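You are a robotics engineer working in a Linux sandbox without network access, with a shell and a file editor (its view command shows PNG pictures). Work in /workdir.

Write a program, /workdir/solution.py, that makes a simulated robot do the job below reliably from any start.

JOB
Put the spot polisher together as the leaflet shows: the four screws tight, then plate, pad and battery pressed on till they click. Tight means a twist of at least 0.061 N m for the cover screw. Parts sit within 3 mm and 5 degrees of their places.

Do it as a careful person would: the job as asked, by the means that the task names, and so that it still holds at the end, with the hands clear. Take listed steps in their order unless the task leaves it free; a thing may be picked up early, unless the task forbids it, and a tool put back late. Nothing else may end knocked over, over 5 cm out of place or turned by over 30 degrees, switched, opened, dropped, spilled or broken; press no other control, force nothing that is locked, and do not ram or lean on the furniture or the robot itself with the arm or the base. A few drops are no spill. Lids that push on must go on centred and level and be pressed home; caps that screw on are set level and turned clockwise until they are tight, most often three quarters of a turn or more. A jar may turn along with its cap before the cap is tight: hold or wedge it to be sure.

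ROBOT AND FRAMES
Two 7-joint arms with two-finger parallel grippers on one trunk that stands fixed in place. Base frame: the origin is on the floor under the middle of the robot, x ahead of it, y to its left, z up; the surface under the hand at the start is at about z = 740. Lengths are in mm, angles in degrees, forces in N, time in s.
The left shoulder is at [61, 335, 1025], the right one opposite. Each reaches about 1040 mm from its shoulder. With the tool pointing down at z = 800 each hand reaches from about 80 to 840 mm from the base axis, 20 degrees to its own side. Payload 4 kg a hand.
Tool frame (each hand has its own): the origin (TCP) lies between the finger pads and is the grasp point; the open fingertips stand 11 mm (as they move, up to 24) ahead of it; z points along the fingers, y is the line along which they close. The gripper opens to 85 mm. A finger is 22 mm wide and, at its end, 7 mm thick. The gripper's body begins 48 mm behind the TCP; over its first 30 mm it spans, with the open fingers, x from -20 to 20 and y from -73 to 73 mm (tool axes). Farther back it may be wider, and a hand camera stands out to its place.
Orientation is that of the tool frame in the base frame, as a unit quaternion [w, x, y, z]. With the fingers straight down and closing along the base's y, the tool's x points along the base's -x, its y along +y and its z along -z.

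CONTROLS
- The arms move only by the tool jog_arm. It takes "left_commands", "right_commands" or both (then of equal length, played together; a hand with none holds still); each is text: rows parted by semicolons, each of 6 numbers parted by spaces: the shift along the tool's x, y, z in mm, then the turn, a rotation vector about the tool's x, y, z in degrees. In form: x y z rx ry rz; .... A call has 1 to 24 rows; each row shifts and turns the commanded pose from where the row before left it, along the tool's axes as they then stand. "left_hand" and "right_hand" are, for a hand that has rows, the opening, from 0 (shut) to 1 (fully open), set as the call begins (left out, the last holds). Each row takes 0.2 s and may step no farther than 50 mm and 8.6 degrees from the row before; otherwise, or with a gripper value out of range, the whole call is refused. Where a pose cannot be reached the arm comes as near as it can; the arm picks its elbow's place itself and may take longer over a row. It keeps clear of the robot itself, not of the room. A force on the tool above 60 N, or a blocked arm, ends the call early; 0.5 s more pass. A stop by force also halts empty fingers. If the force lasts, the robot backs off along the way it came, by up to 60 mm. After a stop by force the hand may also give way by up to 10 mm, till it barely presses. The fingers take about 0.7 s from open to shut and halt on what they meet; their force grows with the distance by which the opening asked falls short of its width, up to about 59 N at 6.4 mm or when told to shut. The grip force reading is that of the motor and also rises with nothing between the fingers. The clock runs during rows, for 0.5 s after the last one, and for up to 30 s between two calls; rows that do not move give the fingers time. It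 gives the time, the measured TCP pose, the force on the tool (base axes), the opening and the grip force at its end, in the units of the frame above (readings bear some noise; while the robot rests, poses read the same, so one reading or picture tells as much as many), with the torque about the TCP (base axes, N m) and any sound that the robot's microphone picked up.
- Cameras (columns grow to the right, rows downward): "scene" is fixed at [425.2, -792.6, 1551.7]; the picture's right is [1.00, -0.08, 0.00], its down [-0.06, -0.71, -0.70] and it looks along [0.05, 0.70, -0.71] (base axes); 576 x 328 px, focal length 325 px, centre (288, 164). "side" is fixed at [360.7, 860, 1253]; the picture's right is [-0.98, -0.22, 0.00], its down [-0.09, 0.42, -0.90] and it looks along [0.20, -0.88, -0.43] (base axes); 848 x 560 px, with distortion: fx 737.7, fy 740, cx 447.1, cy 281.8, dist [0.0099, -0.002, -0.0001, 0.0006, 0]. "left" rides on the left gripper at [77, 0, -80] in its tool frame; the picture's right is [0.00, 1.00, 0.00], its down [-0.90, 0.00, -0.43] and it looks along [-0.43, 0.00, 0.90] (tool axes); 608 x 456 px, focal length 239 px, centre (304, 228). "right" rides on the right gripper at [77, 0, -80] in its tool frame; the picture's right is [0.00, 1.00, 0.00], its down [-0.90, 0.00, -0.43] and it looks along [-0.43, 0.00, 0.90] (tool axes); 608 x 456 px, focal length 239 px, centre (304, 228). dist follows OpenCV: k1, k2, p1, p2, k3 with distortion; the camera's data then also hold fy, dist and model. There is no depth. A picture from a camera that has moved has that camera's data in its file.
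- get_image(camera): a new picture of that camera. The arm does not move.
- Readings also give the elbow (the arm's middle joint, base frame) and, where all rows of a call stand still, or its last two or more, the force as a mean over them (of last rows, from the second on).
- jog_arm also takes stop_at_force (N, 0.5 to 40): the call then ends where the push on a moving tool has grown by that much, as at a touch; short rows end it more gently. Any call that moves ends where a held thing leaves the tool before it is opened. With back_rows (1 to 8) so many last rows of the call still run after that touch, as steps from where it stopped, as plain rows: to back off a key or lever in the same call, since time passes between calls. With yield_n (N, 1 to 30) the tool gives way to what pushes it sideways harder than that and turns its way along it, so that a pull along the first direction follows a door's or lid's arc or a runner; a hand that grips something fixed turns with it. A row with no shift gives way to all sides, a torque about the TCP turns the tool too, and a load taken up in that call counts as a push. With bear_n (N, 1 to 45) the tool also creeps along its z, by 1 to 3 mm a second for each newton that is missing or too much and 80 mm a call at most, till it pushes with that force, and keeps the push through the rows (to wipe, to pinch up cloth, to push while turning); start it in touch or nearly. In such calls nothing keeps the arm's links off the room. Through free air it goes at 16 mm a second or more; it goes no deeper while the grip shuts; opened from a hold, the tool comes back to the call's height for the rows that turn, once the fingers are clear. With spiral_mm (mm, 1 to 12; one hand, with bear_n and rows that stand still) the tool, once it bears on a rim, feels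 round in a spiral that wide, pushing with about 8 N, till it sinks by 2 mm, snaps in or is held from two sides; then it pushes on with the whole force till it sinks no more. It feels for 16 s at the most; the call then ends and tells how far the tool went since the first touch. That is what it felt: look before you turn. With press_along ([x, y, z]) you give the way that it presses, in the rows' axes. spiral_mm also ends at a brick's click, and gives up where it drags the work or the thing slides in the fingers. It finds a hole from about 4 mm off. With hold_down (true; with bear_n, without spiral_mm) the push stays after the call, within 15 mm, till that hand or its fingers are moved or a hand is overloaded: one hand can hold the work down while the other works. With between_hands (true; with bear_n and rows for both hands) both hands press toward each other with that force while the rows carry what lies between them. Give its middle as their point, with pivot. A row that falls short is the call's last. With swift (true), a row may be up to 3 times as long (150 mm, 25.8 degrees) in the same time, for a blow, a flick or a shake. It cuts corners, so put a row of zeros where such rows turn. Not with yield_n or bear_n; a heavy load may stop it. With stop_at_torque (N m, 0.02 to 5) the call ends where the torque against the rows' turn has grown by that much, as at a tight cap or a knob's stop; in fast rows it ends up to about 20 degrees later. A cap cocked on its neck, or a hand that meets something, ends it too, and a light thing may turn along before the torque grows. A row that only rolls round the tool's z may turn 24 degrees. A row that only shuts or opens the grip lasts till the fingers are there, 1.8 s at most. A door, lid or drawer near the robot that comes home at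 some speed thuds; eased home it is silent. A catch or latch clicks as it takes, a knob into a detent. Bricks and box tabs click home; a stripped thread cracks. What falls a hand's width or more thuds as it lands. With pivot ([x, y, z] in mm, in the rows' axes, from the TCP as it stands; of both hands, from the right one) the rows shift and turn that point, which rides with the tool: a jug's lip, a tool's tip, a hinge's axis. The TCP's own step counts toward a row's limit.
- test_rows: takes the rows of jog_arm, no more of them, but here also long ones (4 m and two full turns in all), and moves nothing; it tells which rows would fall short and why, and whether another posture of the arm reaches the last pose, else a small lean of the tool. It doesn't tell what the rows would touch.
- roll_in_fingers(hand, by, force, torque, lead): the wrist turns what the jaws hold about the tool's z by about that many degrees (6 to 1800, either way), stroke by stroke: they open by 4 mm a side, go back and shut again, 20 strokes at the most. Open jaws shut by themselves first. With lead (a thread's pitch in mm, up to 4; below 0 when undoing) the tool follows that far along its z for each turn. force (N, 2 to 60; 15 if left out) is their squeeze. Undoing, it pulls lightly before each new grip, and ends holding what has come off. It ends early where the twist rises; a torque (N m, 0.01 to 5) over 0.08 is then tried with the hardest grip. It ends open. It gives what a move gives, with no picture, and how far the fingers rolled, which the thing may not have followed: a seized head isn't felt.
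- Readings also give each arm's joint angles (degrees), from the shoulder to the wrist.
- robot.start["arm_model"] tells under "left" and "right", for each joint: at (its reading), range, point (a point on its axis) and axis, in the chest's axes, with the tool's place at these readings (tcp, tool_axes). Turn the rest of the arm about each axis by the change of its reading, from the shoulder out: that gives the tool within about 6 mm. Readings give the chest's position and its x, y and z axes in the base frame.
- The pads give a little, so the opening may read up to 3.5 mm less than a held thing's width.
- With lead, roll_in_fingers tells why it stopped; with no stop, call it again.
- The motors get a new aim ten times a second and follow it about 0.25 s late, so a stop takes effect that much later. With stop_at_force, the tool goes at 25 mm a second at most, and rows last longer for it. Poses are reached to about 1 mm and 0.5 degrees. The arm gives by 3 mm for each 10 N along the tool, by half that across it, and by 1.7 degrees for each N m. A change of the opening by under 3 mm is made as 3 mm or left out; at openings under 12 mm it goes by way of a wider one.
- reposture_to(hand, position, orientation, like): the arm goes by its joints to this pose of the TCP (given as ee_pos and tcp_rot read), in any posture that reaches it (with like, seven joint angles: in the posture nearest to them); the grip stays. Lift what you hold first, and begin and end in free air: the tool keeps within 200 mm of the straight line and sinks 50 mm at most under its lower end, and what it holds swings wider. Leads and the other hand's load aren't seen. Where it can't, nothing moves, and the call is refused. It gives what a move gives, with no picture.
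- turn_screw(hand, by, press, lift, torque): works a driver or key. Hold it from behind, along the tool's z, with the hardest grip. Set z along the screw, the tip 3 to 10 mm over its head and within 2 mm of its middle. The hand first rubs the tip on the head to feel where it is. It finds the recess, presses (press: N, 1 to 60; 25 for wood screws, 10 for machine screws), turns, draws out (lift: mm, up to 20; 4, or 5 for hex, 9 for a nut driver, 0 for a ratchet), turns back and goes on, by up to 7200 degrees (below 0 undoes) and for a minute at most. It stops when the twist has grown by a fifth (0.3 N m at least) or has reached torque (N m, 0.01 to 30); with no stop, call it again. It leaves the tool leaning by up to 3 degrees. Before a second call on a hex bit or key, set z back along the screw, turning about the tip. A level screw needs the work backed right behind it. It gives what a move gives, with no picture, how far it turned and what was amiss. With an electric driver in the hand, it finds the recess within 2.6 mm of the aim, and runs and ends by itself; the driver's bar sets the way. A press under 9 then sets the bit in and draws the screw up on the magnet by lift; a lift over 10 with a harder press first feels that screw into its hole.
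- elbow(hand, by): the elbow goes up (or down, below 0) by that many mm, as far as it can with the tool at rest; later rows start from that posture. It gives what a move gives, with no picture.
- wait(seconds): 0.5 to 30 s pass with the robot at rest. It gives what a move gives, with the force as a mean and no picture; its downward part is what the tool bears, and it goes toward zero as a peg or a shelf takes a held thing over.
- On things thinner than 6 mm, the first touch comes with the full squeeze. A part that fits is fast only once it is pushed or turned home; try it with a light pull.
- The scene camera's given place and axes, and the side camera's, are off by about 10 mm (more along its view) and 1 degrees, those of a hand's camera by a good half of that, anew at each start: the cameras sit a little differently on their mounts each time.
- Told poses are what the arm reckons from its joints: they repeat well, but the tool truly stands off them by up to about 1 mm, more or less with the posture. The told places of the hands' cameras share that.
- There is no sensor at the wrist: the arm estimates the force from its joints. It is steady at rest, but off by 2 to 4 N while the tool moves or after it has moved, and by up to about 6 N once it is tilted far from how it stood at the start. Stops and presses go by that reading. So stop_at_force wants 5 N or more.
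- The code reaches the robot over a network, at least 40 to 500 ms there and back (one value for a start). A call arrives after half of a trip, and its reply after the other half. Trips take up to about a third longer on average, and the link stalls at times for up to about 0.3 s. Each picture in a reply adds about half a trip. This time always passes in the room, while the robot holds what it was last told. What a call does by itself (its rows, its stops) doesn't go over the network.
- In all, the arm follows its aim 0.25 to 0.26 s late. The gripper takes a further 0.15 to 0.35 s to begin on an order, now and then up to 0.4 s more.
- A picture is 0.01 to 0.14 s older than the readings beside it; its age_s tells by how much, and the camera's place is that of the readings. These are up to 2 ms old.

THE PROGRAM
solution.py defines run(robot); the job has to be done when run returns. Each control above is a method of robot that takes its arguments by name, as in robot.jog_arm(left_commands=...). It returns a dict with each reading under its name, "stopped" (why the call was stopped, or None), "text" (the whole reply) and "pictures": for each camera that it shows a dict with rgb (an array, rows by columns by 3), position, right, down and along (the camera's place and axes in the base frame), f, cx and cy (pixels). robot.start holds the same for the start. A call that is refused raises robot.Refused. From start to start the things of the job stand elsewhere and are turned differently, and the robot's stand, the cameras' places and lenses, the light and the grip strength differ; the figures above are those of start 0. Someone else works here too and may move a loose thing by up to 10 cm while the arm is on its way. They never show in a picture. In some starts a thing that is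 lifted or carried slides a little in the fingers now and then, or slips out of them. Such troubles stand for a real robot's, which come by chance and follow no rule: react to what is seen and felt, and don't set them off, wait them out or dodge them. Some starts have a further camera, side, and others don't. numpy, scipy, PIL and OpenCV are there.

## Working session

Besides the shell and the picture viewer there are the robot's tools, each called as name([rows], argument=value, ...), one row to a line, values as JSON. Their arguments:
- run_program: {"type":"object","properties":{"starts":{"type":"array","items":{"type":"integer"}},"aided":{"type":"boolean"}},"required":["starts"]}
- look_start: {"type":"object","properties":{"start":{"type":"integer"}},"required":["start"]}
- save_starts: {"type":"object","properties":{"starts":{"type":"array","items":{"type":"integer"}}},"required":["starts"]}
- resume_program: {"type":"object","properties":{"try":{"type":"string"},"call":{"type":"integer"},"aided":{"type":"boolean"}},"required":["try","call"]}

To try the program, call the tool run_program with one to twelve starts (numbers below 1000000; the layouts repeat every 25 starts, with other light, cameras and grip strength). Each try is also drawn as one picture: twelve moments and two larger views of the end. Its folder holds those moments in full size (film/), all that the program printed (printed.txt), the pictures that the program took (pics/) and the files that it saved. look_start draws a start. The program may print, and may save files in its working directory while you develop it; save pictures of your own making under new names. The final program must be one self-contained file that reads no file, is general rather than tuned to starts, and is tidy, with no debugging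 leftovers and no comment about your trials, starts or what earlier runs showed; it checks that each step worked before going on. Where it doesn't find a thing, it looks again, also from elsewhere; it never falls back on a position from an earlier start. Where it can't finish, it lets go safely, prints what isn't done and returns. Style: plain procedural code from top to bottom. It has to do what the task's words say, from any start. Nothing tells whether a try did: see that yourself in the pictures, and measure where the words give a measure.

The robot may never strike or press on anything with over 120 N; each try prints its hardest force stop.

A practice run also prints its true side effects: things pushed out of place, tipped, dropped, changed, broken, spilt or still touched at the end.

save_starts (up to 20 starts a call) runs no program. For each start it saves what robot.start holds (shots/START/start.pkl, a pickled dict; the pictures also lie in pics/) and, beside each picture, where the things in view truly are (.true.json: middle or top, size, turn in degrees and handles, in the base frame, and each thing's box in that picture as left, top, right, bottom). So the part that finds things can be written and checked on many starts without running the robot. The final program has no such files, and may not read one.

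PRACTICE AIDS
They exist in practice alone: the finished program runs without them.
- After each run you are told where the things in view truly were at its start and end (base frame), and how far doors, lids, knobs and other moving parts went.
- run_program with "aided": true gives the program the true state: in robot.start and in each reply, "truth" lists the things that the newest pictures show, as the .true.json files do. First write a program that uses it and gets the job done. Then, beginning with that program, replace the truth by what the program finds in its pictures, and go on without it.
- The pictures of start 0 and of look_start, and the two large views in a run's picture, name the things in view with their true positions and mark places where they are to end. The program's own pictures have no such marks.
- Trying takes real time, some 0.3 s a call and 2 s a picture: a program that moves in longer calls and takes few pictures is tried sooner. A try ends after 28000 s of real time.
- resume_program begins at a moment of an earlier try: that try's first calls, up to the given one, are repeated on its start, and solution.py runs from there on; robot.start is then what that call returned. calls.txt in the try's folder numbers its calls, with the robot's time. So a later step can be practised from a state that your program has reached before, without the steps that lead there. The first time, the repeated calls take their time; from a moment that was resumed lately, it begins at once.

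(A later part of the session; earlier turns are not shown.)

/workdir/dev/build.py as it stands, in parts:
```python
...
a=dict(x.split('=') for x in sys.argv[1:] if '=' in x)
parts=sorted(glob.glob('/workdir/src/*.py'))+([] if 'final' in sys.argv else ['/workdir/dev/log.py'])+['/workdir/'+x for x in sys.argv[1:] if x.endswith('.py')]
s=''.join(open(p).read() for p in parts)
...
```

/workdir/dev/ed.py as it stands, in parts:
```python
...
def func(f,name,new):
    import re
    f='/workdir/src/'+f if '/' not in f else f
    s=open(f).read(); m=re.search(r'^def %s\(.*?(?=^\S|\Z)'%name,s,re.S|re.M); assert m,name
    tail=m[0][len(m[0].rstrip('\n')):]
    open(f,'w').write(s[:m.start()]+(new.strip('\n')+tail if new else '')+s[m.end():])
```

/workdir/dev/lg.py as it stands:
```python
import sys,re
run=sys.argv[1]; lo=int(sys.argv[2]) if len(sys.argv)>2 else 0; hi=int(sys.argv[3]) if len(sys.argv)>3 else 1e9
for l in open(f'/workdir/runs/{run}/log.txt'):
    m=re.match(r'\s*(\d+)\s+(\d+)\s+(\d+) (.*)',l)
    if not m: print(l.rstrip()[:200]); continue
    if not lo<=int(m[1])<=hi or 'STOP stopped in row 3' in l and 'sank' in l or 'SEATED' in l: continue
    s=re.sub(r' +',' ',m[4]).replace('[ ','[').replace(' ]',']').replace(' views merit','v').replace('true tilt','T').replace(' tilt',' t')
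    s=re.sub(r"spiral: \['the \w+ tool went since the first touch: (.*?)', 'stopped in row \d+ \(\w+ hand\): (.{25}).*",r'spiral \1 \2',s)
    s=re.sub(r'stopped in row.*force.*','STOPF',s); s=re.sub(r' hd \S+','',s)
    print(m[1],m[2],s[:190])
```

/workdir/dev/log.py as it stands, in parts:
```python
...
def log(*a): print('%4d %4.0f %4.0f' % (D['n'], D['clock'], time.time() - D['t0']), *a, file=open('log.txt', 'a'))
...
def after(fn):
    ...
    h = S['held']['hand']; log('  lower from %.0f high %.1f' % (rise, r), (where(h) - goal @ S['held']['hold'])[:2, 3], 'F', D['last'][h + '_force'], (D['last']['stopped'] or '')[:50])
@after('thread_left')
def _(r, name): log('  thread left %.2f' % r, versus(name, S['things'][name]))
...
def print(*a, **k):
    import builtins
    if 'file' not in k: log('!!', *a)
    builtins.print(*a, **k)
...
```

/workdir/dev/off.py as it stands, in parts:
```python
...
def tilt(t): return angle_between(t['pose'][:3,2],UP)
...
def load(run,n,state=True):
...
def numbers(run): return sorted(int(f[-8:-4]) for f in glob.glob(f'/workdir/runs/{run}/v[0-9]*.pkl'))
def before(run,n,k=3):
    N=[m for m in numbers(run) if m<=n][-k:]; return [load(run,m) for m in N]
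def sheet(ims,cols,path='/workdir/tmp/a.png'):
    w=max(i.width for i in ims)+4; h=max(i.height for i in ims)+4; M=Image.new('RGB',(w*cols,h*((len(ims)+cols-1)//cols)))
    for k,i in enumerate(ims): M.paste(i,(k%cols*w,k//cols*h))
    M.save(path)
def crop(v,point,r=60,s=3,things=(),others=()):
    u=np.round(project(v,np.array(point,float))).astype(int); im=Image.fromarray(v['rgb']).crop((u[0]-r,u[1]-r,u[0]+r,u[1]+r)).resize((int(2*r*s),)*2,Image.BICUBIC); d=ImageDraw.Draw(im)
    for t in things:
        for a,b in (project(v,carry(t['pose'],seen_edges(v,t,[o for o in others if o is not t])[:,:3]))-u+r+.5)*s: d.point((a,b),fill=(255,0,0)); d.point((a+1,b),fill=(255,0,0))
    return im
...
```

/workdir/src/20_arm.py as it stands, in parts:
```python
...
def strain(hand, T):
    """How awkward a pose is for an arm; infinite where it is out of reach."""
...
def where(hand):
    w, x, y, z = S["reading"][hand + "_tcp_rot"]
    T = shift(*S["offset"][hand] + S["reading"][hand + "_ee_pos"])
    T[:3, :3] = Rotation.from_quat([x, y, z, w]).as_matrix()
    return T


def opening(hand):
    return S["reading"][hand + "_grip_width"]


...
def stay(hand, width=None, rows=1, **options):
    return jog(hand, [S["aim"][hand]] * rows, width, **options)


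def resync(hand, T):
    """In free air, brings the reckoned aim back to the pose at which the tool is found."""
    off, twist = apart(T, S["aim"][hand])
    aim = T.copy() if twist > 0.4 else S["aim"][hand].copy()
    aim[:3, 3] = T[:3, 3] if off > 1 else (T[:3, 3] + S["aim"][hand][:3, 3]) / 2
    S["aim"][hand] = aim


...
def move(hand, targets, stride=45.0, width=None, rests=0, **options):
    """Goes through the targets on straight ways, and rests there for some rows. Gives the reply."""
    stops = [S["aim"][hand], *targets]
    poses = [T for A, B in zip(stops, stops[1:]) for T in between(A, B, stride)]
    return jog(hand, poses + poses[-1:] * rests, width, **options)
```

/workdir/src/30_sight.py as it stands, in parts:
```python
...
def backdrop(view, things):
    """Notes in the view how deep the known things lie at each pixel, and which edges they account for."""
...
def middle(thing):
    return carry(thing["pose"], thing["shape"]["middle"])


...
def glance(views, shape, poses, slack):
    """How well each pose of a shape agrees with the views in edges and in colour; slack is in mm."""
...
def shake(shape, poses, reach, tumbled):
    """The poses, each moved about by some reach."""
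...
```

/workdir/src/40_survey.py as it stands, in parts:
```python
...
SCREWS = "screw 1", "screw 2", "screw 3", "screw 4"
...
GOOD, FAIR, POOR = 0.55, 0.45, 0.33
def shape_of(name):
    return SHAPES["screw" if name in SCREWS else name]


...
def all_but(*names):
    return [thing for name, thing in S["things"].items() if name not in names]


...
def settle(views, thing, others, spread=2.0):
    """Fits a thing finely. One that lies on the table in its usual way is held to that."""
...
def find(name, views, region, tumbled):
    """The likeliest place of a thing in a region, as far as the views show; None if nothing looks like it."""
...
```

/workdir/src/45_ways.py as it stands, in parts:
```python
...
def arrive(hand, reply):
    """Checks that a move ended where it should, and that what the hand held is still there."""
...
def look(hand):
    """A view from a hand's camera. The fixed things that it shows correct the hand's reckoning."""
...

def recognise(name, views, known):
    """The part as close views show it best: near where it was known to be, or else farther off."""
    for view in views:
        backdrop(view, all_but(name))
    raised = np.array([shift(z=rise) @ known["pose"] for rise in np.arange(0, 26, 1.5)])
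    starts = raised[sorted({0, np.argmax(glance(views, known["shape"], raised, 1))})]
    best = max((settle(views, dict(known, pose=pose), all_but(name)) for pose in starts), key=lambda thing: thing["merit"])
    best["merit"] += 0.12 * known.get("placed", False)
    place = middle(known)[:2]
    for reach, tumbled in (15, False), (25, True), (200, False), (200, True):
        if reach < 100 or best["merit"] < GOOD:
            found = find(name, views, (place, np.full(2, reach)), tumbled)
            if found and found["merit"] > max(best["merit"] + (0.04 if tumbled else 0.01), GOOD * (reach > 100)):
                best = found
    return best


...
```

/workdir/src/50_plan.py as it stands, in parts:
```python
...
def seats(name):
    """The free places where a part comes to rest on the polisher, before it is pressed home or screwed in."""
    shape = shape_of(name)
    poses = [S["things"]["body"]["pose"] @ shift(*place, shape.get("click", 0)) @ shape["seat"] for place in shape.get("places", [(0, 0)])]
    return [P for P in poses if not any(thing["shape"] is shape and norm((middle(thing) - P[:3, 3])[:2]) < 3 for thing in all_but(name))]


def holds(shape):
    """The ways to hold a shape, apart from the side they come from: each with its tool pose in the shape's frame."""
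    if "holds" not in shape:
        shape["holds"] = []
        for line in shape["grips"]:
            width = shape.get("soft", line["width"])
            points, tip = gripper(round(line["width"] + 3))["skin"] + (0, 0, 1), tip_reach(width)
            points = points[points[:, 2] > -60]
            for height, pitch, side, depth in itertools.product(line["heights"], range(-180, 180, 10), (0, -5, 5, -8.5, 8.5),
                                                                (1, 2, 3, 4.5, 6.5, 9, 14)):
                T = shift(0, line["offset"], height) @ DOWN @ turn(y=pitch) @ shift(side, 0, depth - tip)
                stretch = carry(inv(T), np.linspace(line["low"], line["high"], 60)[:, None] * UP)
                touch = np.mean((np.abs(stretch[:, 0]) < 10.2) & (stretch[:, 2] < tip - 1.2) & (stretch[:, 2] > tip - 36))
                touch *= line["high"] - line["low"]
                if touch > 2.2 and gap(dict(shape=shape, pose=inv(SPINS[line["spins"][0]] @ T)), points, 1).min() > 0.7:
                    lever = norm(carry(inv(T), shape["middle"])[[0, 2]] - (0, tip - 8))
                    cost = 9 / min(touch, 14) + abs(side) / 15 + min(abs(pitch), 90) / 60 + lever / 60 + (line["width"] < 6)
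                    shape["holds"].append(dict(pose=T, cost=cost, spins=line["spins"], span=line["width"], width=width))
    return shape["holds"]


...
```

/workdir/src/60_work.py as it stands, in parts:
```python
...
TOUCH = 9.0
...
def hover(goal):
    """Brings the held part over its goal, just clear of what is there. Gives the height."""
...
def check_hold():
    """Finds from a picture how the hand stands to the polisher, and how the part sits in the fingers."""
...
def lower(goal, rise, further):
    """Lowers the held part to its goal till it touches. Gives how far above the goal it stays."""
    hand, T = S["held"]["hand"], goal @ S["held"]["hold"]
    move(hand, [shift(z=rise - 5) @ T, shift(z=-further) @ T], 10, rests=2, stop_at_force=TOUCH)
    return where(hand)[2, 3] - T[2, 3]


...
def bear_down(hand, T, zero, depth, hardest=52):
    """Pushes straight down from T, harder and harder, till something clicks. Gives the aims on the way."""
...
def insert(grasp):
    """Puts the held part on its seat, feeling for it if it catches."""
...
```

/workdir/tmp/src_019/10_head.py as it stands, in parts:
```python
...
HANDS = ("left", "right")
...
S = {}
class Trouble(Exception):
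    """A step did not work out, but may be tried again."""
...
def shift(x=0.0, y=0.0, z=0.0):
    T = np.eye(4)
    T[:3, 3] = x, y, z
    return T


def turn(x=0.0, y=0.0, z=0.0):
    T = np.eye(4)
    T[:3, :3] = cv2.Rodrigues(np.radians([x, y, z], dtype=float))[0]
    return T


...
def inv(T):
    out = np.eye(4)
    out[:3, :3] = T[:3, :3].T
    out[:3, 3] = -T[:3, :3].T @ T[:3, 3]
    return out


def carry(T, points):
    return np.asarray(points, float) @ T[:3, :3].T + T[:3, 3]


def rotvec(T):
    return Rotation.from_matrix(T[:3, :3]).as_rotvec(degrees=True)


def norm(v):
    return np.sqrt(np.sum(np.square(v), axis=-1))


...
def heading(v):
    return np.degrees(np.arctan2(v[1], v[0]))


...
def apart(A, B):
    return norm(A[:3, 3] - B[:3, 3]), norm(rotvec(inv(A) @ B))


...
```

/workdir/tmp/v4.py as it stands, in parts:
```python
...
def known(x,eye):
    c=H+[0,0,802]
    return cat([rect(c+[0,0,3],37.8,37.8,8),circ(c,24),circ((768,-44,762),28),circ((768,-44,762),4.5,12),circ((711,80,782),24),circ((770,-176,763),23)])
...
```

```bash
cd /workdir
cat > tmp/e1.py <<'E'
import sys; sys.path.insert(0,'dev'); from ed import *
sub('src/50_plan.py','''lever / 60 + (line["width"] < 6)
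''','''lever / 60 + (line["width"] < 6)
                    cost += max(0, 3 - depth) * (line["width"] < 9)
''')
func('src/45_ways.py','recognise','''def cocked(views, shape, poses):
    """The pose, among these and any near them, that agrees best with the views; it need not rest on anything."""
    for reach in 4, 4, 2.5, 1.5, 1:
        poses = np.vstack([poses, shake(shape, np.repeat(poses, 40, axis=0), reach, True)])
        poses = poses[np.argsort(-glance(views, shape, poses, reach / 3))[:15]]
    return poses[0]


def recognise(name, views, known):
    """The part as close views show it best: near where it was known to be, or else farther off."""
    shape, others = known["shape"], all_but(name)
    for view in views:
        backdrop(view, others)
    raised = np.array([shift(z=rise) @ known["pose"] for rise in np.arange(0, 26, 1.5)])
    starts = raised[sorted({0, np.argmax(glance(views, shape, raised, 1))})]
    best = max((settle(views, dict(known, pose=pose), others) for pose in starts), key=lambda thing: thing["merit"])
    if known.get("placed"):
        other = settle(views, dict(known, pose=cocked(views, shape, raised)), others)
        best = other if other["merit"] > best["merit"] + 0.04 else best
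        best["merit"] += 0.12
    place = middle(known)[:2]
    for reach, tumbled in (15, False), (25, True), (200, False), (200, True):
        if reach < 100 or best["merit"] < GOOD:
            found = find(name, views, (place, np.full(2, reach)), tumbled)
            if found and found["merit"] > max(best["merit"] + (0.04 if tumbled else 0.01), GOOD * (reach > 100)):
                best = found
    return best
''')
E
python3 tmp/e1.py
cat > tmp/t.py <<'E'
exec(open('/workdir/dev/off.py').read())
ims=[]
for run,n,name in (('027_start102',161,'screw 1'),('027_start113',186,'screw 2'),('027_start106',329,'screw 3'),('027_start106',158,'screw 1'),('027_start106',280,'screw 2'),('027_start113',158,'screw 1')):
    V=before(run,n,3); k=dict(S['things'][name],placed=True); t=time.time()
    r=recognise(name,V,k); print(run,middle(k),'->',middle(r),'tilt %.1f merit %.2f'%(tilt(r),r['merit']),[(x['centre'],x['tilt']) for x in V[-1]['truth'] if 'screw' in x['name'] and norm(x['centre']-middle(k))<20],'%.1fs'%(time.time()-t))
    if len(ims)<9: ims+=[crop(v,middle(k),35,4,[r],all_but(name)) for v in V]
sheet(ims,3)
E
python3 tmp/t.py
```

```text
027_start102 [606.89 166.64 808.46] -> [605.92 165.06 807.84] tilt 13.5 merit 0.60 [([606.0, 166.0, 807.0], 16)] 2.3s
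027_start113 [606.93 216.51 808.19] -> [607.23 220.93 814.82] tilt 0.6 merit 0.65 [([607.0, 222.0, 815.0], 0)] 1.3s
027_start106 [603.33 166.35 808.28] -> [601.45 168.8  813.57] tilt 18.4 merit 0.60 [([602.0, 169.0, 814.0], 23)] 1.2s
027_start106 [603.33 112.32 808.28] -> [603.45 112.26 806.54] tilt 0.6 merit 0.57 [([603.0, 113.0, 807.0], 0)] 1.2s
027_start106 [657.33 166.32 808.28] -> [657.69 166.15 809.3 ] tilt 1.9 merit 0.58 [([657.0, 166.0, 809.0], 4)] 1.3s
027_start113 [552.92 216.49 808.19] -> [552.96 216.4  806.81] tilt 0.5 merit 0.61 [([553.0, 217.0, 807.0], 0)] 1.2s
```

```bash
cd /workdir; cat > tmp/e1.py <<'E'
import sys; sys.path.insert(0,'dev'); from ed import *
func('src/60_work.py','insert','''def peck(goal, rise):
    """Tries a screw's tip on the spots round its hole, without dragging it. Gives whether it went in."""
    hand, T = S["held"]["hand"], goal @ S["held"]["hold"]
    entered = T[2, 3] - goal[2, 3] + S["things"]["cover"]["pose"][2, 3] + 1.5
    for spot in (0, 0), (1.4, 0), (-1.4, 0), (0, 1.3), (0, -1.3), (2.6, 0), (-2.6, 0):
        aim = shift(*carry(turn(z=heading(T[:3, 0])), (*spot, 0))) @ T
        move(hand, [shift(z=rise - 4) @ aim])
        move(hand, [aim], 1.5, rests=2, stop_at_force=TOUCH)
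        if where(hand)[2, 3] < entered:
            return True
        arrive(hand, move(hand, [shift(z=rise) @ aim], 10, rests=2))
        look(hand)
    return False


def ease(goal, rise, may_feel):
    """Lowers a part onto its seat, feeling round for it if it catches. Gives whether it got there."""
    hand, shape, T = S["held"]["hand"], shape_of(S["held"]["name"]), goal @ S["held"]["hold"]
    zero = np.array(S["reading"][hand + "_force"])
    high = lower(goal, rise, 0 if "drops" in shape else 2)
    if high > 1.3 and may_feel and "soft" not in shape:
        stay(hand, rows=3, bear_n=8, spiral_mm=3, press_along=(-T[2, :3]).tolist())
        high = where(hand)[2, 3] - T[2, 3] - 0.5
    if high > 1.3 and not S["clicked"] and "soft" not in shape:
        arrive(hand, move(hand, [shift(z=rise) @ T], 10, rests=2))
        resync(hand, where(hand))
        return False
    if "tippy" in shape:
        bear_down(hand, T, zero, shape["click"] + 2)
        move(hand, [shift(z=where(hand)[2, 3] - T[2, 3] + 1) @ T], 8, rests=1)
    return True


def insert(grasp):
    """Puts the held part on its seat."""
    name, hand, goal = grasp["name"], grasp["hand"], grasp["goal"]
    shape = shape_of(name)
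    for may_feel in [False] if name in SCREWS else ["click" not in shape, True]:
        rise = hover(goal)
        check_hold()
        T = goal @ S["held"]["hold"]
        if not np.isfinite(strain(hand, T)) or apart(T, goal @ grasp["hold"])[1] > 15:
            break
        if peck(goal, rise) if name in SCREWS else ease(goal, rise, may_feel):
            sunk = goal[2, 3] - seats(name)[0][2, 3] + S["clicked"] * shape.get("click", 0)
            S["things"][name].update(pose=shift(z=-sunk) @ goal, placed=True)
            return
    raise Trouble("the %s does not go onto its seat" % name)
''')
sub('dev/log.py',"@after('thread_left')","""@after('peck')
def _(r, goal, rise): log('  pecked', r)
@after('move')
def _(r, hand, targets, stride=45, *a, **k):
    if stride == 1.5: log('   peck high %.1f' % (where(hand) - targets[0])[2, 3], targets[0][:3, 3], (where(hand) - targets[0])[:2, 3], 'F', r[hand + '_force'], 'w', opening(hand), 'STOPF' * bool(r['stopped']))
@after('thread_left')""")
E
python3 tmp/e1.py; python3 dev/lg.py 027_start103 130 470 | cut -c1-175 | grep -v "hold slid\|lower"; python3 dev/lg.py 027_start115 | grep -B6 -A6 "blocked" | cut -c1-175 | head -30
```

```text
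139 335  seen screw 1 3v 0.76 [440.7 49.6 744.8] t 84.0 yaw 118.9 | err [-1.3 0.6 1.8] T 83 yaw -128.0 1s
139 335  plan right w8 pitch-30 lean54 x-8.5 d3.0 o28/20 c6.3 [606.8 13.2 800.6] 1s
144 347 !! the fingers met something on their way to the screw 1; trying again
153 362  seen screw 1 3v 0.72 [440.7 49.6 745.] t 84.0 yaw 116.0 | err [-1.3 0.6 2.] T 83 yaw -128.0 1s
153 362  plan right w8 pitch40 lean44 x8.5 d3.0 o28/20 c6.6 [606.8 13.2 802.6] 1s
159 378  took merit 0.81 w 8.1 g 29.9 short [0. 0. -0.] offset [0.1 0.1 0.2]
172 404  seen screw 1 3v 0.54 [607. 13.2 807.1] t 0.7 yaw -60.0 | err [0. 0.2 0.1] T 0 yaw -80.0 4s
172 404 == mount screw 2
181 422  seen screw 2 3v 0.65 [420.7 -140.3 744.6] t 84.0 yaw 96.1 | err [-0.3 0.7 1.6] T 83 yaw -152.0 1s
181 422  plan right w8 pitch40 lean44 x8.5 d3.0 o28/20 c6.7 [552.8 67.2 802.6] 1s
187 441  took merit 0.71 w 8.1 g 30.4 short [0. 0. 0.] offset [-0.1 0. 0.2]
200 462  seen screw 2 3v 0.59 [553.1 67.2 807.6] t 0.6 yaw 150.0 | err [0.1 0.2 0.6] T 0 yaw 125.0 1s
200 462 == mount screw 3
208 476  seen screw 3 3v 0.75 [661.4 -245.3 744.9] t 84.0 yaw 11.2 | err [-0.6 -0.3 1.9] T 83 yaw -11.0 2s
208 476  no plan
214 514  shoved right [656.1 -272.7 765.7] [656.1 -227.7 765.7] [656.1 -227.7 795.6]
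224 533  seen screw 3 3v 0.59 [678.9 -203.7 744.8] t 84.0 yaw 129.0 | err [-0.1 -0.7 1.8] T 84 yaw 116.0 1s
232 545  seen screw 3 3v 0.67 [678.5 -203.8 744.7] t 84.0 yaw -146.7 | err [-0.5 -0.8 1.7] T 84 yaw 116.0 1s
232 545  plan right CLAMP w8 pitch-84 lean0 x-12.9 d3.0 o14/20 c16.3 [449.7 -153.9 743.5] 25s
238 579  took merit 0.66 w 8.1 g 29.4 short [0. 0. 0.] offset [-0.6 0.8 1.3]
251 600  seen screw 3 3v 0.72 [439.8 -161.5 744.1] t 84.0 yaw -148.4 | err [-1.2 -1.5 1.1] T 84 yaw 115.0 2s
251 600  plan left w8 pitch40 lean44 x8.5 d3.0 o28/20 c7.1 [606.8 67.2 802.6] 1s
258 620  took merit 0.70 w 8.1 g 29.3 short [-0. 0. 0.] offset [0.1 0.5 0.7]
271 640  seen screw 3 3v 0.53 [606.8 67.2 807.3] t 0.8 yaw 60.0 | err [-0.2 0.2 0.3] T 0 yaw 102.0 2s
271 640 == mount screw 4
280 660  seen screw 4 3v 0.64 [605.4 -256.8 744.9] t 84.0 yaw 161.0 | err [-0.6 1.2 1.9] T 84 yaw 63.0 1s
280 660  no plan
286 697  shoved right [633.3 -251.5 765.7] [588.3 -251.5 765.7] [588.3 -251.7 795.6]
296 714  seen screw 4 3v 0.49 [583.4 -261. 744.9] t 84.0 yaw 179.9 | err [-0.6 -0. 1.9] T 83 yaw 67.0 2s
304 728  seen screw 4 3v 0.51 [583.4 -260.9 744.9] t 84.0 yaw 94.2 | err [-0.6 0.1 1.9] T 83 yaw 67.0 2s
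304 728  no plan
304 728  plan right CLAMP w24 pitch-9 lean0 x-7.2 d3.2 o44/36 c17.9 [445.9 40.2 743.5] 24s
311 770 !! the fingers did not close on the screw 4 as they should; trying again
321 788  seen screw 4 3v 0.57 [594.6 -260.8 745.1] t 84.0 yaw 109.7 | err [-0.4 0.2 2.1] T 83 yaw 67.0 1s
321 788  no plan
321 788  plan right CLAMP w24 pitch21 lean0 x7.4 d3.4 o44/36 c18.7 [445.3 60.1 743.5] 21s
326 826 !! the fingers met something on their way to the screw 4; trying again
333 838  seen screw 4 3v 0.63 [594.4 -260.5 745.] t 84.0 yaw 2.1 | err [-0.6 0.5 2.] T 83 yaw 67.0 1s
333 838  no plan
333 838  plan right CLAMP w24 pitch-10 lean0 x-7.2 d3.3 o44/36 c19.4 [445.9 40.2 743.5] 22s
340 880 !! the fingers did not close on the screw 4 as they should; trying again
349 895  seen screw 4 3v 0.59 [606.6 -260.2 745.] t 84.0 yaw 108.7 | err [-0.4 -0.2 2.] T 83 yaw 68.0 1s
349 895  no plan
349 895  plan right CLAMP w24 pitch12 lean0 x7.2 d3.3 o44/36 c19.8 [445.5 60. 743.5] 17s
355 935  took merit 0.31 w 5.1 g 27.4 short [0. 0. 0.] offset [-0.1 0.7 0.2]
356 938  STOP stopped in row 13 (right hand): the held thing left the tool; the commanded pose is now the measured one
356 938 !! the screw 4 slipped out; trying again
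365 954  seen screw 4 3v 0.67 [455.2 69.8 744.7] t 84.0 yaw -120.1 | err [-0.8 0.8 1.7] T 84 yaw -20.0 1s
373 965  seen screw 4 3v 0.74 [454.8 69.8 744.2] t 84.0 yaw -120.1 | err [-1.2 0.8 1.2] T 84 yaw -20.0 1s
373 965  plan left w8 pitch-30 lean54 x-8.5 d3.0 o28/20 c6.8 [552.8 13.2 800.6] 1s
379 984  took merit 0.64 w 8.1 g 29.3 short [0. 0. 0.] offset [-0.7 0.1 -0.]
391 1007  seen screw 4 3v 0.52 [553. 13.3 807.2] t 0.8 yaw -120.0 | err [0. 0.3 0.2] T 0 yaw -163.0 2s
391 1007 == mount blue bearing
400 1024  seen blue bearing 3v 0.73 [644. 140.4 747.2] t 0.0 yaw -94.3 | err [-1. 0.4 0.2] T 0 yaw -42.0 2s
400 1024  plan left w22 pitch0 lean0 x0.0 d0.4 o42/34 c3.0 [579.8 40.2 821.6] 3s
406 1039  took merit 0.87 w 20.8 g 29.6 short [0. 0. 0.] offset [-0.4 0.4 0.4]
419 1060  seen blue bearing 3v 0.58 [580.4 39.9 825.3] t 2.8 yaw -120.0 | err [0.4 -0.1 0.3] T 0 yaw -65.0 1s
419 1060 == mount spacer
427 1075  seen spacer 3v 0.63 [446.2 129.9 744.7] t 0.0 yaw -125.2 | err [0.2 0.9 0.7] T 0 yaw -162.0 1s
427 1075  plan right w18 pitch0 lean0 x-0.0 d3.0 o38/30 c3.0 [579.8 40.2 832.6] 0s
433 1092  took merit 0.87 w 18.1 g 29.7 short [0. 0. 0.] offset [-0.4 0.6 0.1]
445 1111  seen spacer 3v 0.64 [580.3 40.2 836.6] t 1.8 yaw -149.9 | err [0.3 0.2 0.6] T 0 yaw 174.0 1s
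445 1111 == mount counterweight
454 1128  seen counterweight 3v 0.70 [756. 68.9 746.1] t 0.0 yaw 69.0 | err [1. 0.9 0.1] T 0 yaw 69.0 1s
454 1128  plan left w31 pitch10 lean10 x2.1 d1.5 o51/43 c3.1 [579.8 40.2 841.6] 1s
460 1142  took merit 0.81 w 30.8 g 29.5 short [0. 0. 0.] offset [0.4 -0.1 -0.3]
39 114 !! the red bearing is no longer where it was; trying again
49 132  seen red bearing 3v 0.61 [466.6 121.3 745.9] t 0.0 yaw 28.0 | err [1.6 0.3 -0.1] T 0 yaw -177.0 1s
49 132  plan left w19 pitch0 lean0 x0.0 d0.4 o39/25 c5.3 [630.4 139.8 785.8] 7s
55 152  took merit 0.88 w 18.2 g 46.8 short [0. 0. 0.] offset [0. -0.4 -0.2]
57 157  hold slid [0.5 -0.1 0.1] [0. 0. -0.] w 18.2 g 46.7 offset [-0.6 -0.3 0.8] [632.8 140.3 813.1] t 0.0 yaw 150.0 | err [-0.2 0.3 1.1] T 0 yaw -55.0
58 159  lower from 21 high -0.3 [-2.9 0.4] F [-0.3, -0.5, 0.9] 
61 164  STOP stopped in row 1 (left hand): the arm was blocked (hand on something outside); the commanded pose is now the measured one
61 164 !! the left arm was stopped: stopped in row 1 (left hand): the arm was blocked (hand on something outside); the commanded pose is now the measured one; trying again
70 177  seen red bearing 3v 0.63 [630.8 139.9 787.9] t 0.6 yaw 149.9 | err [-0.2 -0.1 -0.1] T 0 yaw -51.0 2s
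70 177 == mount spindle
77 190  seen spindle 3v 0.51 [492. -100.8 779.8] t 0.0 yaw -72.2 | err [0. -0.8 -0.2] T 0 yaw -178.0 4s
77 190  plan left w10 pitch0 lean0 x0.0 d8.5 o30/22 c1.2 [630.4 139.8 785.3] 1s
83 204  took merit 0.77 w 9.9 g 47.0 short [-0. 0. 0.] offset [0.4 -0.2 0.]
85 209  hold slid [-0.1 -0. -0.2] [-0.1 0.8 0.1] w 9.9 g 46.9 offset [-0.8 -0.2 0.6] [632.6 138.7 842.2] t 1.1 yaw 29.5 | err [1.6 -0.3 1.2] T 0 yaw -76.0
```

```bash
cd /workdir; awk '$1>=54 && $1<=62' runs/027_start115/jogs.txt | sed 's/  */ /g' | cut -c1-220; awk '$1>=83 && $1<=88' runs/027_start115/jogs.txt | sed 's/  */ /g' | cut -c1-220;  python3 dev/lg.py 027_start115 85 95 | cut -c1-150; python3 dev/lg.py 027_start115 | grep "hold\|lower" | cut -c1-150 | tail -22; awk '$1>=140 && $1<=144' runs/027_start103/jogs.txt | sed 's/  */ /g' | cut -c1-250
```

```text
54 left 1 [0. 0. 0. 0. 0. 0.] {'left_hand': 0.0} aim0 [465.8 120.6 769.6] -> [465.5 121.5 769.9] F [0.7, -1.2, 2.0] w 18.2 46.8 J [ 18. 43. -13. 104. 16. 35. 96.] 
55 left 5 [ 0. -0. -25. 0. 0. 0.] {} aim0 [465.8 120.6 769.6] -> [465.4 121.2 795.1] F [0.8, 0.4, -1.6] w 18.2 46.8 J [ 18. 40. -13. 103. 14. 39. 98.] 
56 left 21 [ 9.1 -136.1 -41.7 0. -0. -122. ] {} aim0 [465.6 120.9 794.9] -> [630.8 140.5 836.4] F [1.0, 0.8, 0.3] w 18.2 46.7 J [ 27. 51. 18. 68. -15. 63. 6.] 
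58 left 5 [-2.1 1.1 21.4 0. -0. 0. ] {'stop_at_force': 9.0} aim0 [632.3 140.4 837. ] -> [627.1 140.3 815.3] F [-0.3, -0.5, 0.9] w 18.2 46.8 J [ 27. 52. 17. 70. -16. 60. 7.] 
59 left 1 [0. 0. 0. 0. 0. 0.] {'left_hand': 0.29411764705882354} aim0 [630. 139.9 815.6] -> [627.4 140.4 815.7] F [-0.1, 0.3, 1.2] w 22.8 0.1 J [ 27. 52. 17. 70. -16. 60. 7.] 
60 left 5 [ 0. 0. -35. 0. 0. 0.] {} aim0 [630. 139.9 815.6] -> [627.9 140.8 815.9] F [21.9, -7.8, -27.5] w 23.6 0.1 J [ 27. 53. 17. 69. -15. 62. 6.] 
61 left 1 [ -0.7 -0.4 -40.7 0. 0. 0. ] {} aim0 [627.9 140.8 815.9] -> [628.5 141.1 816.2] F [2.4, -2.1, -1.7] w 24.3 0.2 J [ 27. 54. 17. 66. -14. 64. 5.] stopped in row 1 (left hand): the arm was blocked (hand on somethi
62 left 1 [ -1.6 -1. -40.9 0. 0. 0. ] {} aim0 [628.5 141.1 816.2] -> [626.2 142. 854.7] F [0.3, -0.8, -1.5] w 25.1 0.0 J [ 27. 51. 17. 64. -13. 70. 4.] 
83 left 5 [ -0. 0. -25. 0. 0. 0.] {} aim0 [ 492.1 -101.2 795.6] -> [ 492.1 -100.2 821.3] F [-0.4, -1.2, -1.1] w 9.9 47.0 J [40. 53. -9. 66. 8. 61. 67.] 
84 left 18 [-155. -185.9 -37.2 -0. 0. -102.1] {} aim0 [ 492.1 -100.2 821.3] -> [631. 138.9 857.5] F [0.3, 1.5, -0.1] w 9.9 46.9 J [ 25. 49. 14. 67. -12. 65. 5.] 
86 left 5 [-1.4 -0.3 19.4 0.3 -1.1 -0.4] {'stop_at_force': 9.0} aim0 [632.2 138.9 857.9] -> [627.9 139.7 849.7] F [-0.4, -0.3, -3.1] w 9.9 46.5 J [ 25. 50. 15. 66. -12. 66. 4.] stopped in row 3 (left hand): the force on 
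87 left 3 [0. 0. 0. 0. 0. 0.] {'bear_n': 8, 'spiral_mm': 3, 'press_along': [0.014210545000085562, 0.001950978983333982, 0.9998971217539377]} aim0 [627.9 139.7 849.7] -> [627.8 140.1 841.9] F [3.3, 0.6, 8.3] w 9.9 47.4 J 
88 left 1 [0. 0. 0. 0. 0. 0.] {'left_hand': 0.25882352941176473} aim0 [627.9 139.7 849.7] -> [627.7 140.2 841.9] F [1.0, 1.5, 0.1] w 22.0 0.1 J [ 25. 50. 13. 68. -12. 64. 4.] 
85 209  hold slid [-0.1 -0. -0.2] [-0.1 0.8 0.1] w 9.9 g 46.9 offset [-0.8 -0.2 0.6] [632.6 138.7 842.2] t 1.1 yaw 29.5 | err [1.6 -0.3 1.2] T 0 yaw -
86 211  lower from 18 high 9.2 [-2.8 -0.] F [-0.4, -0.3, -3.1] STOPF
87 228  spiral: ['the left tool went since the first touch: [-1.5, 0.4, 0.0]', 'stops so far: 1']
203 466  hold slid [-0.2 0.2 -0.] [-0. 0.1 1.2] w 8.0 g 47.1 offset [1. -0.6 0.2] [656.8 112.7 829.1] t 0.8 yaw -91.0 | err [0.8 -0.3 1.1] T 2 yaw -10
204 468  lower from 16 high -0.0 [-0.1 -0.4] F [-3.1, -1.2, 3.0] 
287 679  lower from 12 high -0.8 [-0.1 0.2] F [-0.4, 0.1, 1.6] 
306 726  hold slid [-0.1 -0.2 0.1] [0.1 -0.3 0.5] w 8.0 g 46.8 offset [0.3 -0.5 -0.2] [660.8 169.3 831.] t 0.3 yaw 89.4 | err [-0.2 0.3 -1.] T 1 yaw 1
307 728  lower from 18 high 0.5 [-1.2 -1.8] F [-1.7, 1.5, 0.5] 
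334 806  lower from 13 high -0.2 [0.3 0.1] F [-0.4, 0.8, 6.0] 
353 853  hold slid [-0.1 -0. 0.1] [0. -0.3 0.1] w 8.0 g 46.9 offset [0.3 -0.3 -0.6] [607.1 168.8 830.4] t 0.3 yaw 89.8 | err [0.1 0.8 -1.6] T 1 yaw 10
354 856  lower from 18 high 0.6 [-1.1 -1.1] F [-0.4, 1.2, 0.0] 
378 905  hold slid [-0.2 0. 0.] [0. 0.1 -0.2] w 22.0 g 47.2 offset [-0.5 0.2 -0.2] [631.6 139.8 880.9] t 0.5 yaw -90.0 | err [0.6 -0.2 -0.1] T 1 yaw -
379 908  lower from 54 high -0.1 [-2.2 1.5] F [-0.1, 1.1, 1.0] 
404 949  hold slid [-0.3 0.1 -0.] [-0. -0.4 0.] w 17.9 g 46.6 offset [-1.1 -0.5 0.6] [631. 138.3 877.5] t 0.3 yaw -120.1 | err [1. 0.3 -0.5] T 0 yaw 1
405 952  lower from 41 high -0.4 [-2.2 0.6] F [-1.2, 1.4, 5.1] 
431 1009  hold slid [0.8 -0.1 0.3] [-0. -0.1 -0.2] w 30.4 g 47.5 offset [-1.3 -0.6 0.7] [634.5 134.7 879.6] t 0.1 yaw -89.9 | err [0.5 -0.3 0.6] T 0 y
432 1012  lower from 32 high 0.1 [-2.1 0.] F [-3.0, 2.0, 4.2] 
457 1057  hold slid [0.2 0. 0.] [0. -0.6 0.] w 55.1 g 46.3 offset [-1.2 -0.5 0.6] [631.4 138.1 884.5] t 0.6 yaw -150.1 | err [1.4 0.1 0.5] T 0 yaw -71
458 1060  lower from 53 high 0.4 [-1.7 -0.2] F [-2.2, 1.7, 2.3] 
483 1108  hold slid [-0. 0. -0.4] [0. -0.9 0.1] w 49.0 g 46.3 offset [-1. -0.4 0.4] [631.6 139.4 888.] t 0.9 yaw 149.9 | err [0.6 0.4 1.] T 0 yaw 174.
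484 1110  lower from 18 high 0.7 [-2.1 -0.2] F [-1.1, 1.7, 5.2] 
526 1186  hold slid [0. 0. 0.] [0. 0. 0.] w 34.6 g 7.2 offset [-1. -0.2 0.3] [632.2 139.1 905.6] t 0.5 yaw 30.1 | err [1.2 0.1 1.6] T 0 yaw 132.0
527 1188  lower from 16 high 5.3 [-1.5 1.3] F [-0.7, 1.7, 0.6] STOPF
566 1257  hold slid [0.3 0. -0.4] [0. -0. 0.2] w 68.0 g 45.9 offset [0.5 -0.4 0.5] [630.8 -79.2 835.6] t 0.6 yaw 179.8 | err [0.8 -0.2 -0.4] T 1 yaw 9
567 1260  lower from 14 high 0.1 [0.8 -0.4] F [-0.7, 0.6, 4.4] 
140 right 2 [ 0. 0. -66.6 0. 0. 0. ] {} aim0 [485.7 123.1 790.8] -> [485.7 122.9 856.9] F [1.9, -0.7, -0.5] w 85.3 0.1 J [ 56. 53. 21. 61. -18. 70. -96.] 
141 right 13 [-65.2 74. 40.4 -0.7 54. 1.5] {'right_hand': 0.3352941176470588} aim0 [485.7 123.1 857.4] -> [417.9 92.6 784.9] F [0.7, 0.1, -1.1] w 28.9 0.0 J [ 81. 80. 38. 43. 6. 95. -123.] 
143 right 7 [-1.4 0.5 35.4 0.2 -0. -0.2] {'stop_at_force': 9.0} aim0 [418.1 92.6 786.2] -> [426.4 79.1 775. ] F [-0.4, -1.0, 1.3] w 28.9 0.0 J [ 81. 79. 38. 48. 6. 90. -123.] stopped in row 5 (right hand): the force on the tool changed by as muc
144 right 5 [ 0. 0. -35. 0. 0. 0.] {} aim0 [426.4 79.1 775. ] -> [411.7 103.5 793.7] F [0.0, -0.9, -1.4] w 28.9 0.1 J [ 81. 80. 38. 40. 6. 98. -123.] 
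```

```bash
cd /workdir; cat > tmp/t.py <<'E'
exec(open('/workdir/dev/off.py').read())
for run in ['027_start%d'%k for k in (115,101,103,108,110,113)]:
  for hand in HANDS:
    D=[];R=[];P=[];Q=[]
    for n in numbers(run):
        d=pickle.load(open(f'/workdir/runs/{run}/v{n:04d}.pkl','rb'))
        if d['hand']!=hand: continue
        S.update(reading=d['reading'],offset=d['offset']); W=where(hand)
        D.append((d['tool']-W)[:3,3]); R.append(W[:3,:3]); P.append(W[:3,3]); Q.append(rotvec(inv(W)@d['tool']))
    D,R,P,Q=map(np.array,(D,R,P,Q))
    A=np.concatenate([np.tile(np.eye(3),(len(D),1,1)),R],axis=2).reshape(-1,6); x=np.linalg.lstsq(A,D.ravel(),rcond=None)[0]
    B=np.c_[np.ones(len(P)),(P-P.mean(0))/100]; y=np.linalg.lstsq(B,D,rcond=None)[0]
    print(run,hand,len(D),'mean',D.mean(0),'sd',D.std(0),'| world',x[:3],'tool',x[3:],'res %.2f'%(D.ravel()-A@x).std(),'| lin res %.2f'%(D-B@y).std(),'rot',Q.mean(0),Q.std(0))
E
python3 tmp/t.py
```

```text
027_start115 left 127 mean [ 2.09 -0.08 -0.01] sd [0.52 0.72 0.37] | world [1.21 0.21 0.5 ] tool [ 1.23 -0.06  0.67] res 0.17 | lin res 0.54 rot [-0.04  0.09  0.06] [0.08 0.06 0.05]
027_start115 right 57 mean [-0.36  0.18 -0.12] sd [0.19 0.19 0.22] | world [-0.3   0.17 -0.09] tool [-0.09 -0.02  0.02] res 0.19 | lin res 0.19 rot [-0.07  0.06  0.04] [0.06 0.07 0.04]
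027_start101 left 102 mean [-0.16 -0.07  0.27] sd [0.15 0.16 0.18] | world [-0.14 -0.08  0.21] tool [-0.03 -0.01 -0.07] res 0.16 | lin res 0.16 rot [0.02 0.02 0.  ] [0.05 0.05 0.04]
027_start101 right 44 mean [-0.21  0.01 -0.1 ] sd [0.14 0.12 0.15] | world [-0.21  0.   -0.02] tool [-0.01 -0.02  0.09] res 0.14 | lin res 0.14 rot [0.02 0.01 0.01] [0.05 0.05 0.04]
027_start103 left 83 mean [-0.16  0.04  0.04] sd [0.16 0.14 0.17] | world [-0.14  0.03  0.05] tool [-0.04 -0.    0.01] res 0.16 | lin res 0.16 rot [-0.01 -0.02  0.03] [0.05 0.05 0.04]
027_start103 right 100 mean [-0.23 -0.14  0.35] sd [0.16 0.15 0.15] | world [-0.2  -0.13  0.42] tool [-0.05  0.    0.07] res 0.15 | lin res 0.15 rot [ 0.01 -0.02  0.04] [0.06 0.05 0.04]
027_start108 left 100 mean [-0.72 -0.13 -0.05] sd [0.17 0.15 0.16] | world [-0.71 -0.18 -0.02] tool [-0.05 -0.06  0.02] res 0.16 | lin res 0.16 rot [-0.01 -0.01  0.01] [0.06 0.05 0.05]
027_start108 right 46 mean [-0.29  0.26  0.15] sd [0.15 0.15 0.18] | world [-0.26  0.26  0.11] tool [-0.04  0.01 -0.04] res 0.16 | lin res 0.15 rot [-0.   -0.01 -0.  ] [0.05 0.05 0.04]
027_start110 left 91 mean [ 0.08 -0.21  0.12] sd [0.16 0.2  0.16] | world [ 0.08 -0.25  0.33] tool [-0.06 -0.06  0.21] res 0.17 | lin res 0.18 rot [0.01 0.03 0.03] [0.05 0.04 0.05]
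027_start110 right 69 mean [-0.38 -0.01 -0.25] sd [0.16 0.17 0.18] | world [-0.34 -0.01 -0.23] tool [-0.06 -0.01  0.02] res 0.16 | lin res 0.16 rot [-0.01  0.03  0.04] [0.05 0.05 0.05]
027_start113 left 127 mean [-0.22 -0.3   0.06] sd [0.15 0.17 0.16] | world [-0.22 -0.26  0.18] tool [-0.01  0.05  0.12] res 0.16 | lin res 0.15 rot [ 0.06 -0.   -0.09] [0.06 0.06 0.05]
027_start113 right 95 mean [ 0.05 -0.06  0.04] sd [0.18 0.16 0.18] | world [0.06 0.03 0.03] tool [-0.02  0.11 -0.01] res 0.17 | lin res 0.17 rot [ 0.06  0.02 -0.08] [0.06 0.06 0.05]
```

```bash
cd /workdir; cat > tmp/t.py <<'E'
exec(open('/workdir/dev/off.py').read())
for run in sorted(os.path.basename(p) for p in glob.glob('/workdir/runs/0*') if os.path.basename(p)[:3] in ('019','020','024','027')):
  out=run
  for hand in HANDS:
    D=[];R=[]
    for n in numbers(run):
        d=pickle.load(open(f'/workdir/runs/{run}/v{n:04d}.pkl','rb'))
        if d['hand']!=hand: continue
        S.update(reading=d['reading'],offset=d['offset']); W=where(hand)
        D.append((d['tool']-W)[:3,3]+d['bias'][hand]); R.append(W[:3,:3])
    D,R=map(np.array,(D,R))
    A=np.concatenate([np.tile(np.eye(3),(len(D),1,1)),R],axis=2).reshape(-1,6); x=np.linalg.lstsq(A,D.ravel(),rcond=None)[0]
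    out+=' | w %s t %s r %.2f max %.1f'%(x[:3].round(1),x[3:].round(1),(D.ravel()-A@x).std(),abs(D.ravel()-A@x).max())
  print(out)
E
python3 tmp/t.py; cat runs/027_start115/pics/000_left.json 2>/dev/null | head -c 600; ls runs/027_start115/pics | head -5
```

```text
019_start0 | w [-0.  -0.9 -0.1] t [-0.1  0.   0. ] r 0.17 max 0.8 | w [-1.7 -0.4 -0.2] t [-0.  0.  0.] r 0.17 max 0.6
019_start4 | w [-0.1  0.5  0.1] t [-0.1 -0.   0.3] r 0.16 max 0.5 | w [ 1.2  0.5 -0.1] t [ 0.  -0.   0.1] r 0.19 max 0.8
019_start5 | w [-0.7  0.4 -0. ] t [-0.  0.  0.] r 0.16 max 0.5 | w [ 0.8  1.5 -0.2] t [-0.   0.1  0.1] r 0.19 max 0.5
{"position": [443.2, 384.0, 1093.4], "right": [0.001, 1.0, -0.0026], "down": [0.9027, 0.0002, 0.4304], "along": [0.4304, -0.0027, -0.9027], "f": 239.1, "cx": 304.0, "cy": 228.0, "age_s": 0.024}000_left.json
000_left.png
000_right.json
000_right.png
000_scene.jsonTraceback (most recent call last):
  File "/workdir/tmp/t.py", line 12, in <module>
    A=np.concatenate([np.tile(np.eye(3),(len(D),1,1)),R],axis=2).reshape(-1,6); x=np.linalg.lstsq(A,D.ravel(),rcond=None)[0]
      ~~~~~~~~~~~~~~^^^^^^^^^^^^^^^^^^^^^^^^^^^^^^^^^^^^^^^^^^^^
ValueError: all the input arrays must have same number of dimensions, but the array at index 0 has 3 dimension(s) and the array at index 1 has 1 dimension(s)
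```

```bash
cd /workdir; sed -i 's/    D,R=map(np.array,(D,R))/    if len(D)<9: continue\n    D,R=map(np.array,(D,R))/' tmp/t.py; python3 tmp/t.py | sed 's/  */ /g'
```

```text
019_start0 | w [-0. -0.9 -0.1] t [-0.1 0. 0. ] r 0.17 max 0.8 | w [-1.7 -0.4 -0.2] t [-0. 0. 0.] r 0.17 max 0.6
019_start4 | w [-0.1 0.5 0.1] t [-0.1 -0. 0.3] r 0.16 max 0.5 | w [ 1.2 0.5 -0.1] t [ 0. -0. 0.1] r 0.19 max 0.8
019_start5 | w [-0.7 0.4 -0. ] t [-0. 0. 0.] r 0.16 max 0.5 | w [ 0.8 1.5 -0.2] t [-0. 0.1 0.1] r 0.19 max 0.5
019_start7 | w [ 1.1 -4.2 0.1] t [-0.6 -3.9 -0.1] r 0.16 max 0.4
020_start21
020_start7
020_start9
024_start12 | w [ 0.3 0.6 -0. ] t [-0. 0.1 0.1] r 0.16 max 0.4 | w [ 1.3 -0.1 -0.1] t [-0.1 0.2 0.1] r 0.16 max 0.5
024_start14 | w [0.7 0.2 0.1] t [-0. 0. 0.2] r 0.15 max 0.5 | w [ 0.7 -1.4 -0.2] t [-0. 0. 0.1] r 0.15 max 0.5
024_start21 | w [0.6 0.6 0.1] t [-0. -0. 0.2] r 0.14 max 0.4 | w [ 1.5 -1.1 -0.2] t [-0. 0.1 0.1] r 0.15 max 0.4
024_start22 | w [-0.7 0.3 -0.1] t [-0. -0. -0.] r 0.16 max 0.6 | w [ 0.4 1.7 -0. ] t [-0. -0.1 0.2] r 0.15 max 0.5
027_start101 | w [-0.4 -0.7 -0.1] t [-0. -0. -0.1] r 0.16 max 0.6 | w [-1.7 0.5 -0.2] t [-0. -0. 0.1] r 0.14 max 0.5
027_start102 | w [-0. -0.7 -0.1] t [-0. 0.1 -0. ] r 0.16 max 0.4 | w [-1.5 -0.3 -0.3] t [-0. 0. -0.1] r 0.16 max 0.5
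027_start103 | w [ 0.6 0.2 -0. ] t [-0. -0. 0.] r 0.16 max 0.5 | w [ 0.6 -1.2 -0.1] t [-0.1 0. 0.1] r 0.15 max 0.5
027_start106 | w [0.4 0.3 0. ] t [-0.1 0. 0.1] r 0.16 max 0.5 | w [ 1. -0.9 -0. ] t [-0. 0.1 0.1] r 0.16 max 0.7
027_start108 | w [-0.8 0.1 -0. ] t [-0.1 -0.1 0. ] r 0.16 max 0.5 | w [-0.2 1.6 -0.3] t [-0. 0. -0.] r 0.16 max 0.5
027_start110 | w [-0.4 0.5 0.1] t [-0.1 -0.1 0.2] r 0.17 max 0.9 | w [ 0.9 1.2 -0.2] t [-0.1 -0. 0. ] r 0.16 max 0.5
027_start113 | w [-0.6 0.7 0.1] t [-0. 0. 0.1] r 0.16 max 0.6 | w [ 1. 1.5 -0.2] t [-0. 0.1 -0. ] r 0.17 max 0.6
027_start115 | w [ 0.7 -0.4 -0.1] t [ 1.2 -0.1 0.7] r 0.17 max 0.5 | w [-0.1 -1.3 -0.2] t [-0.1 -0. 0. ] r 0.19 max 1.0
```

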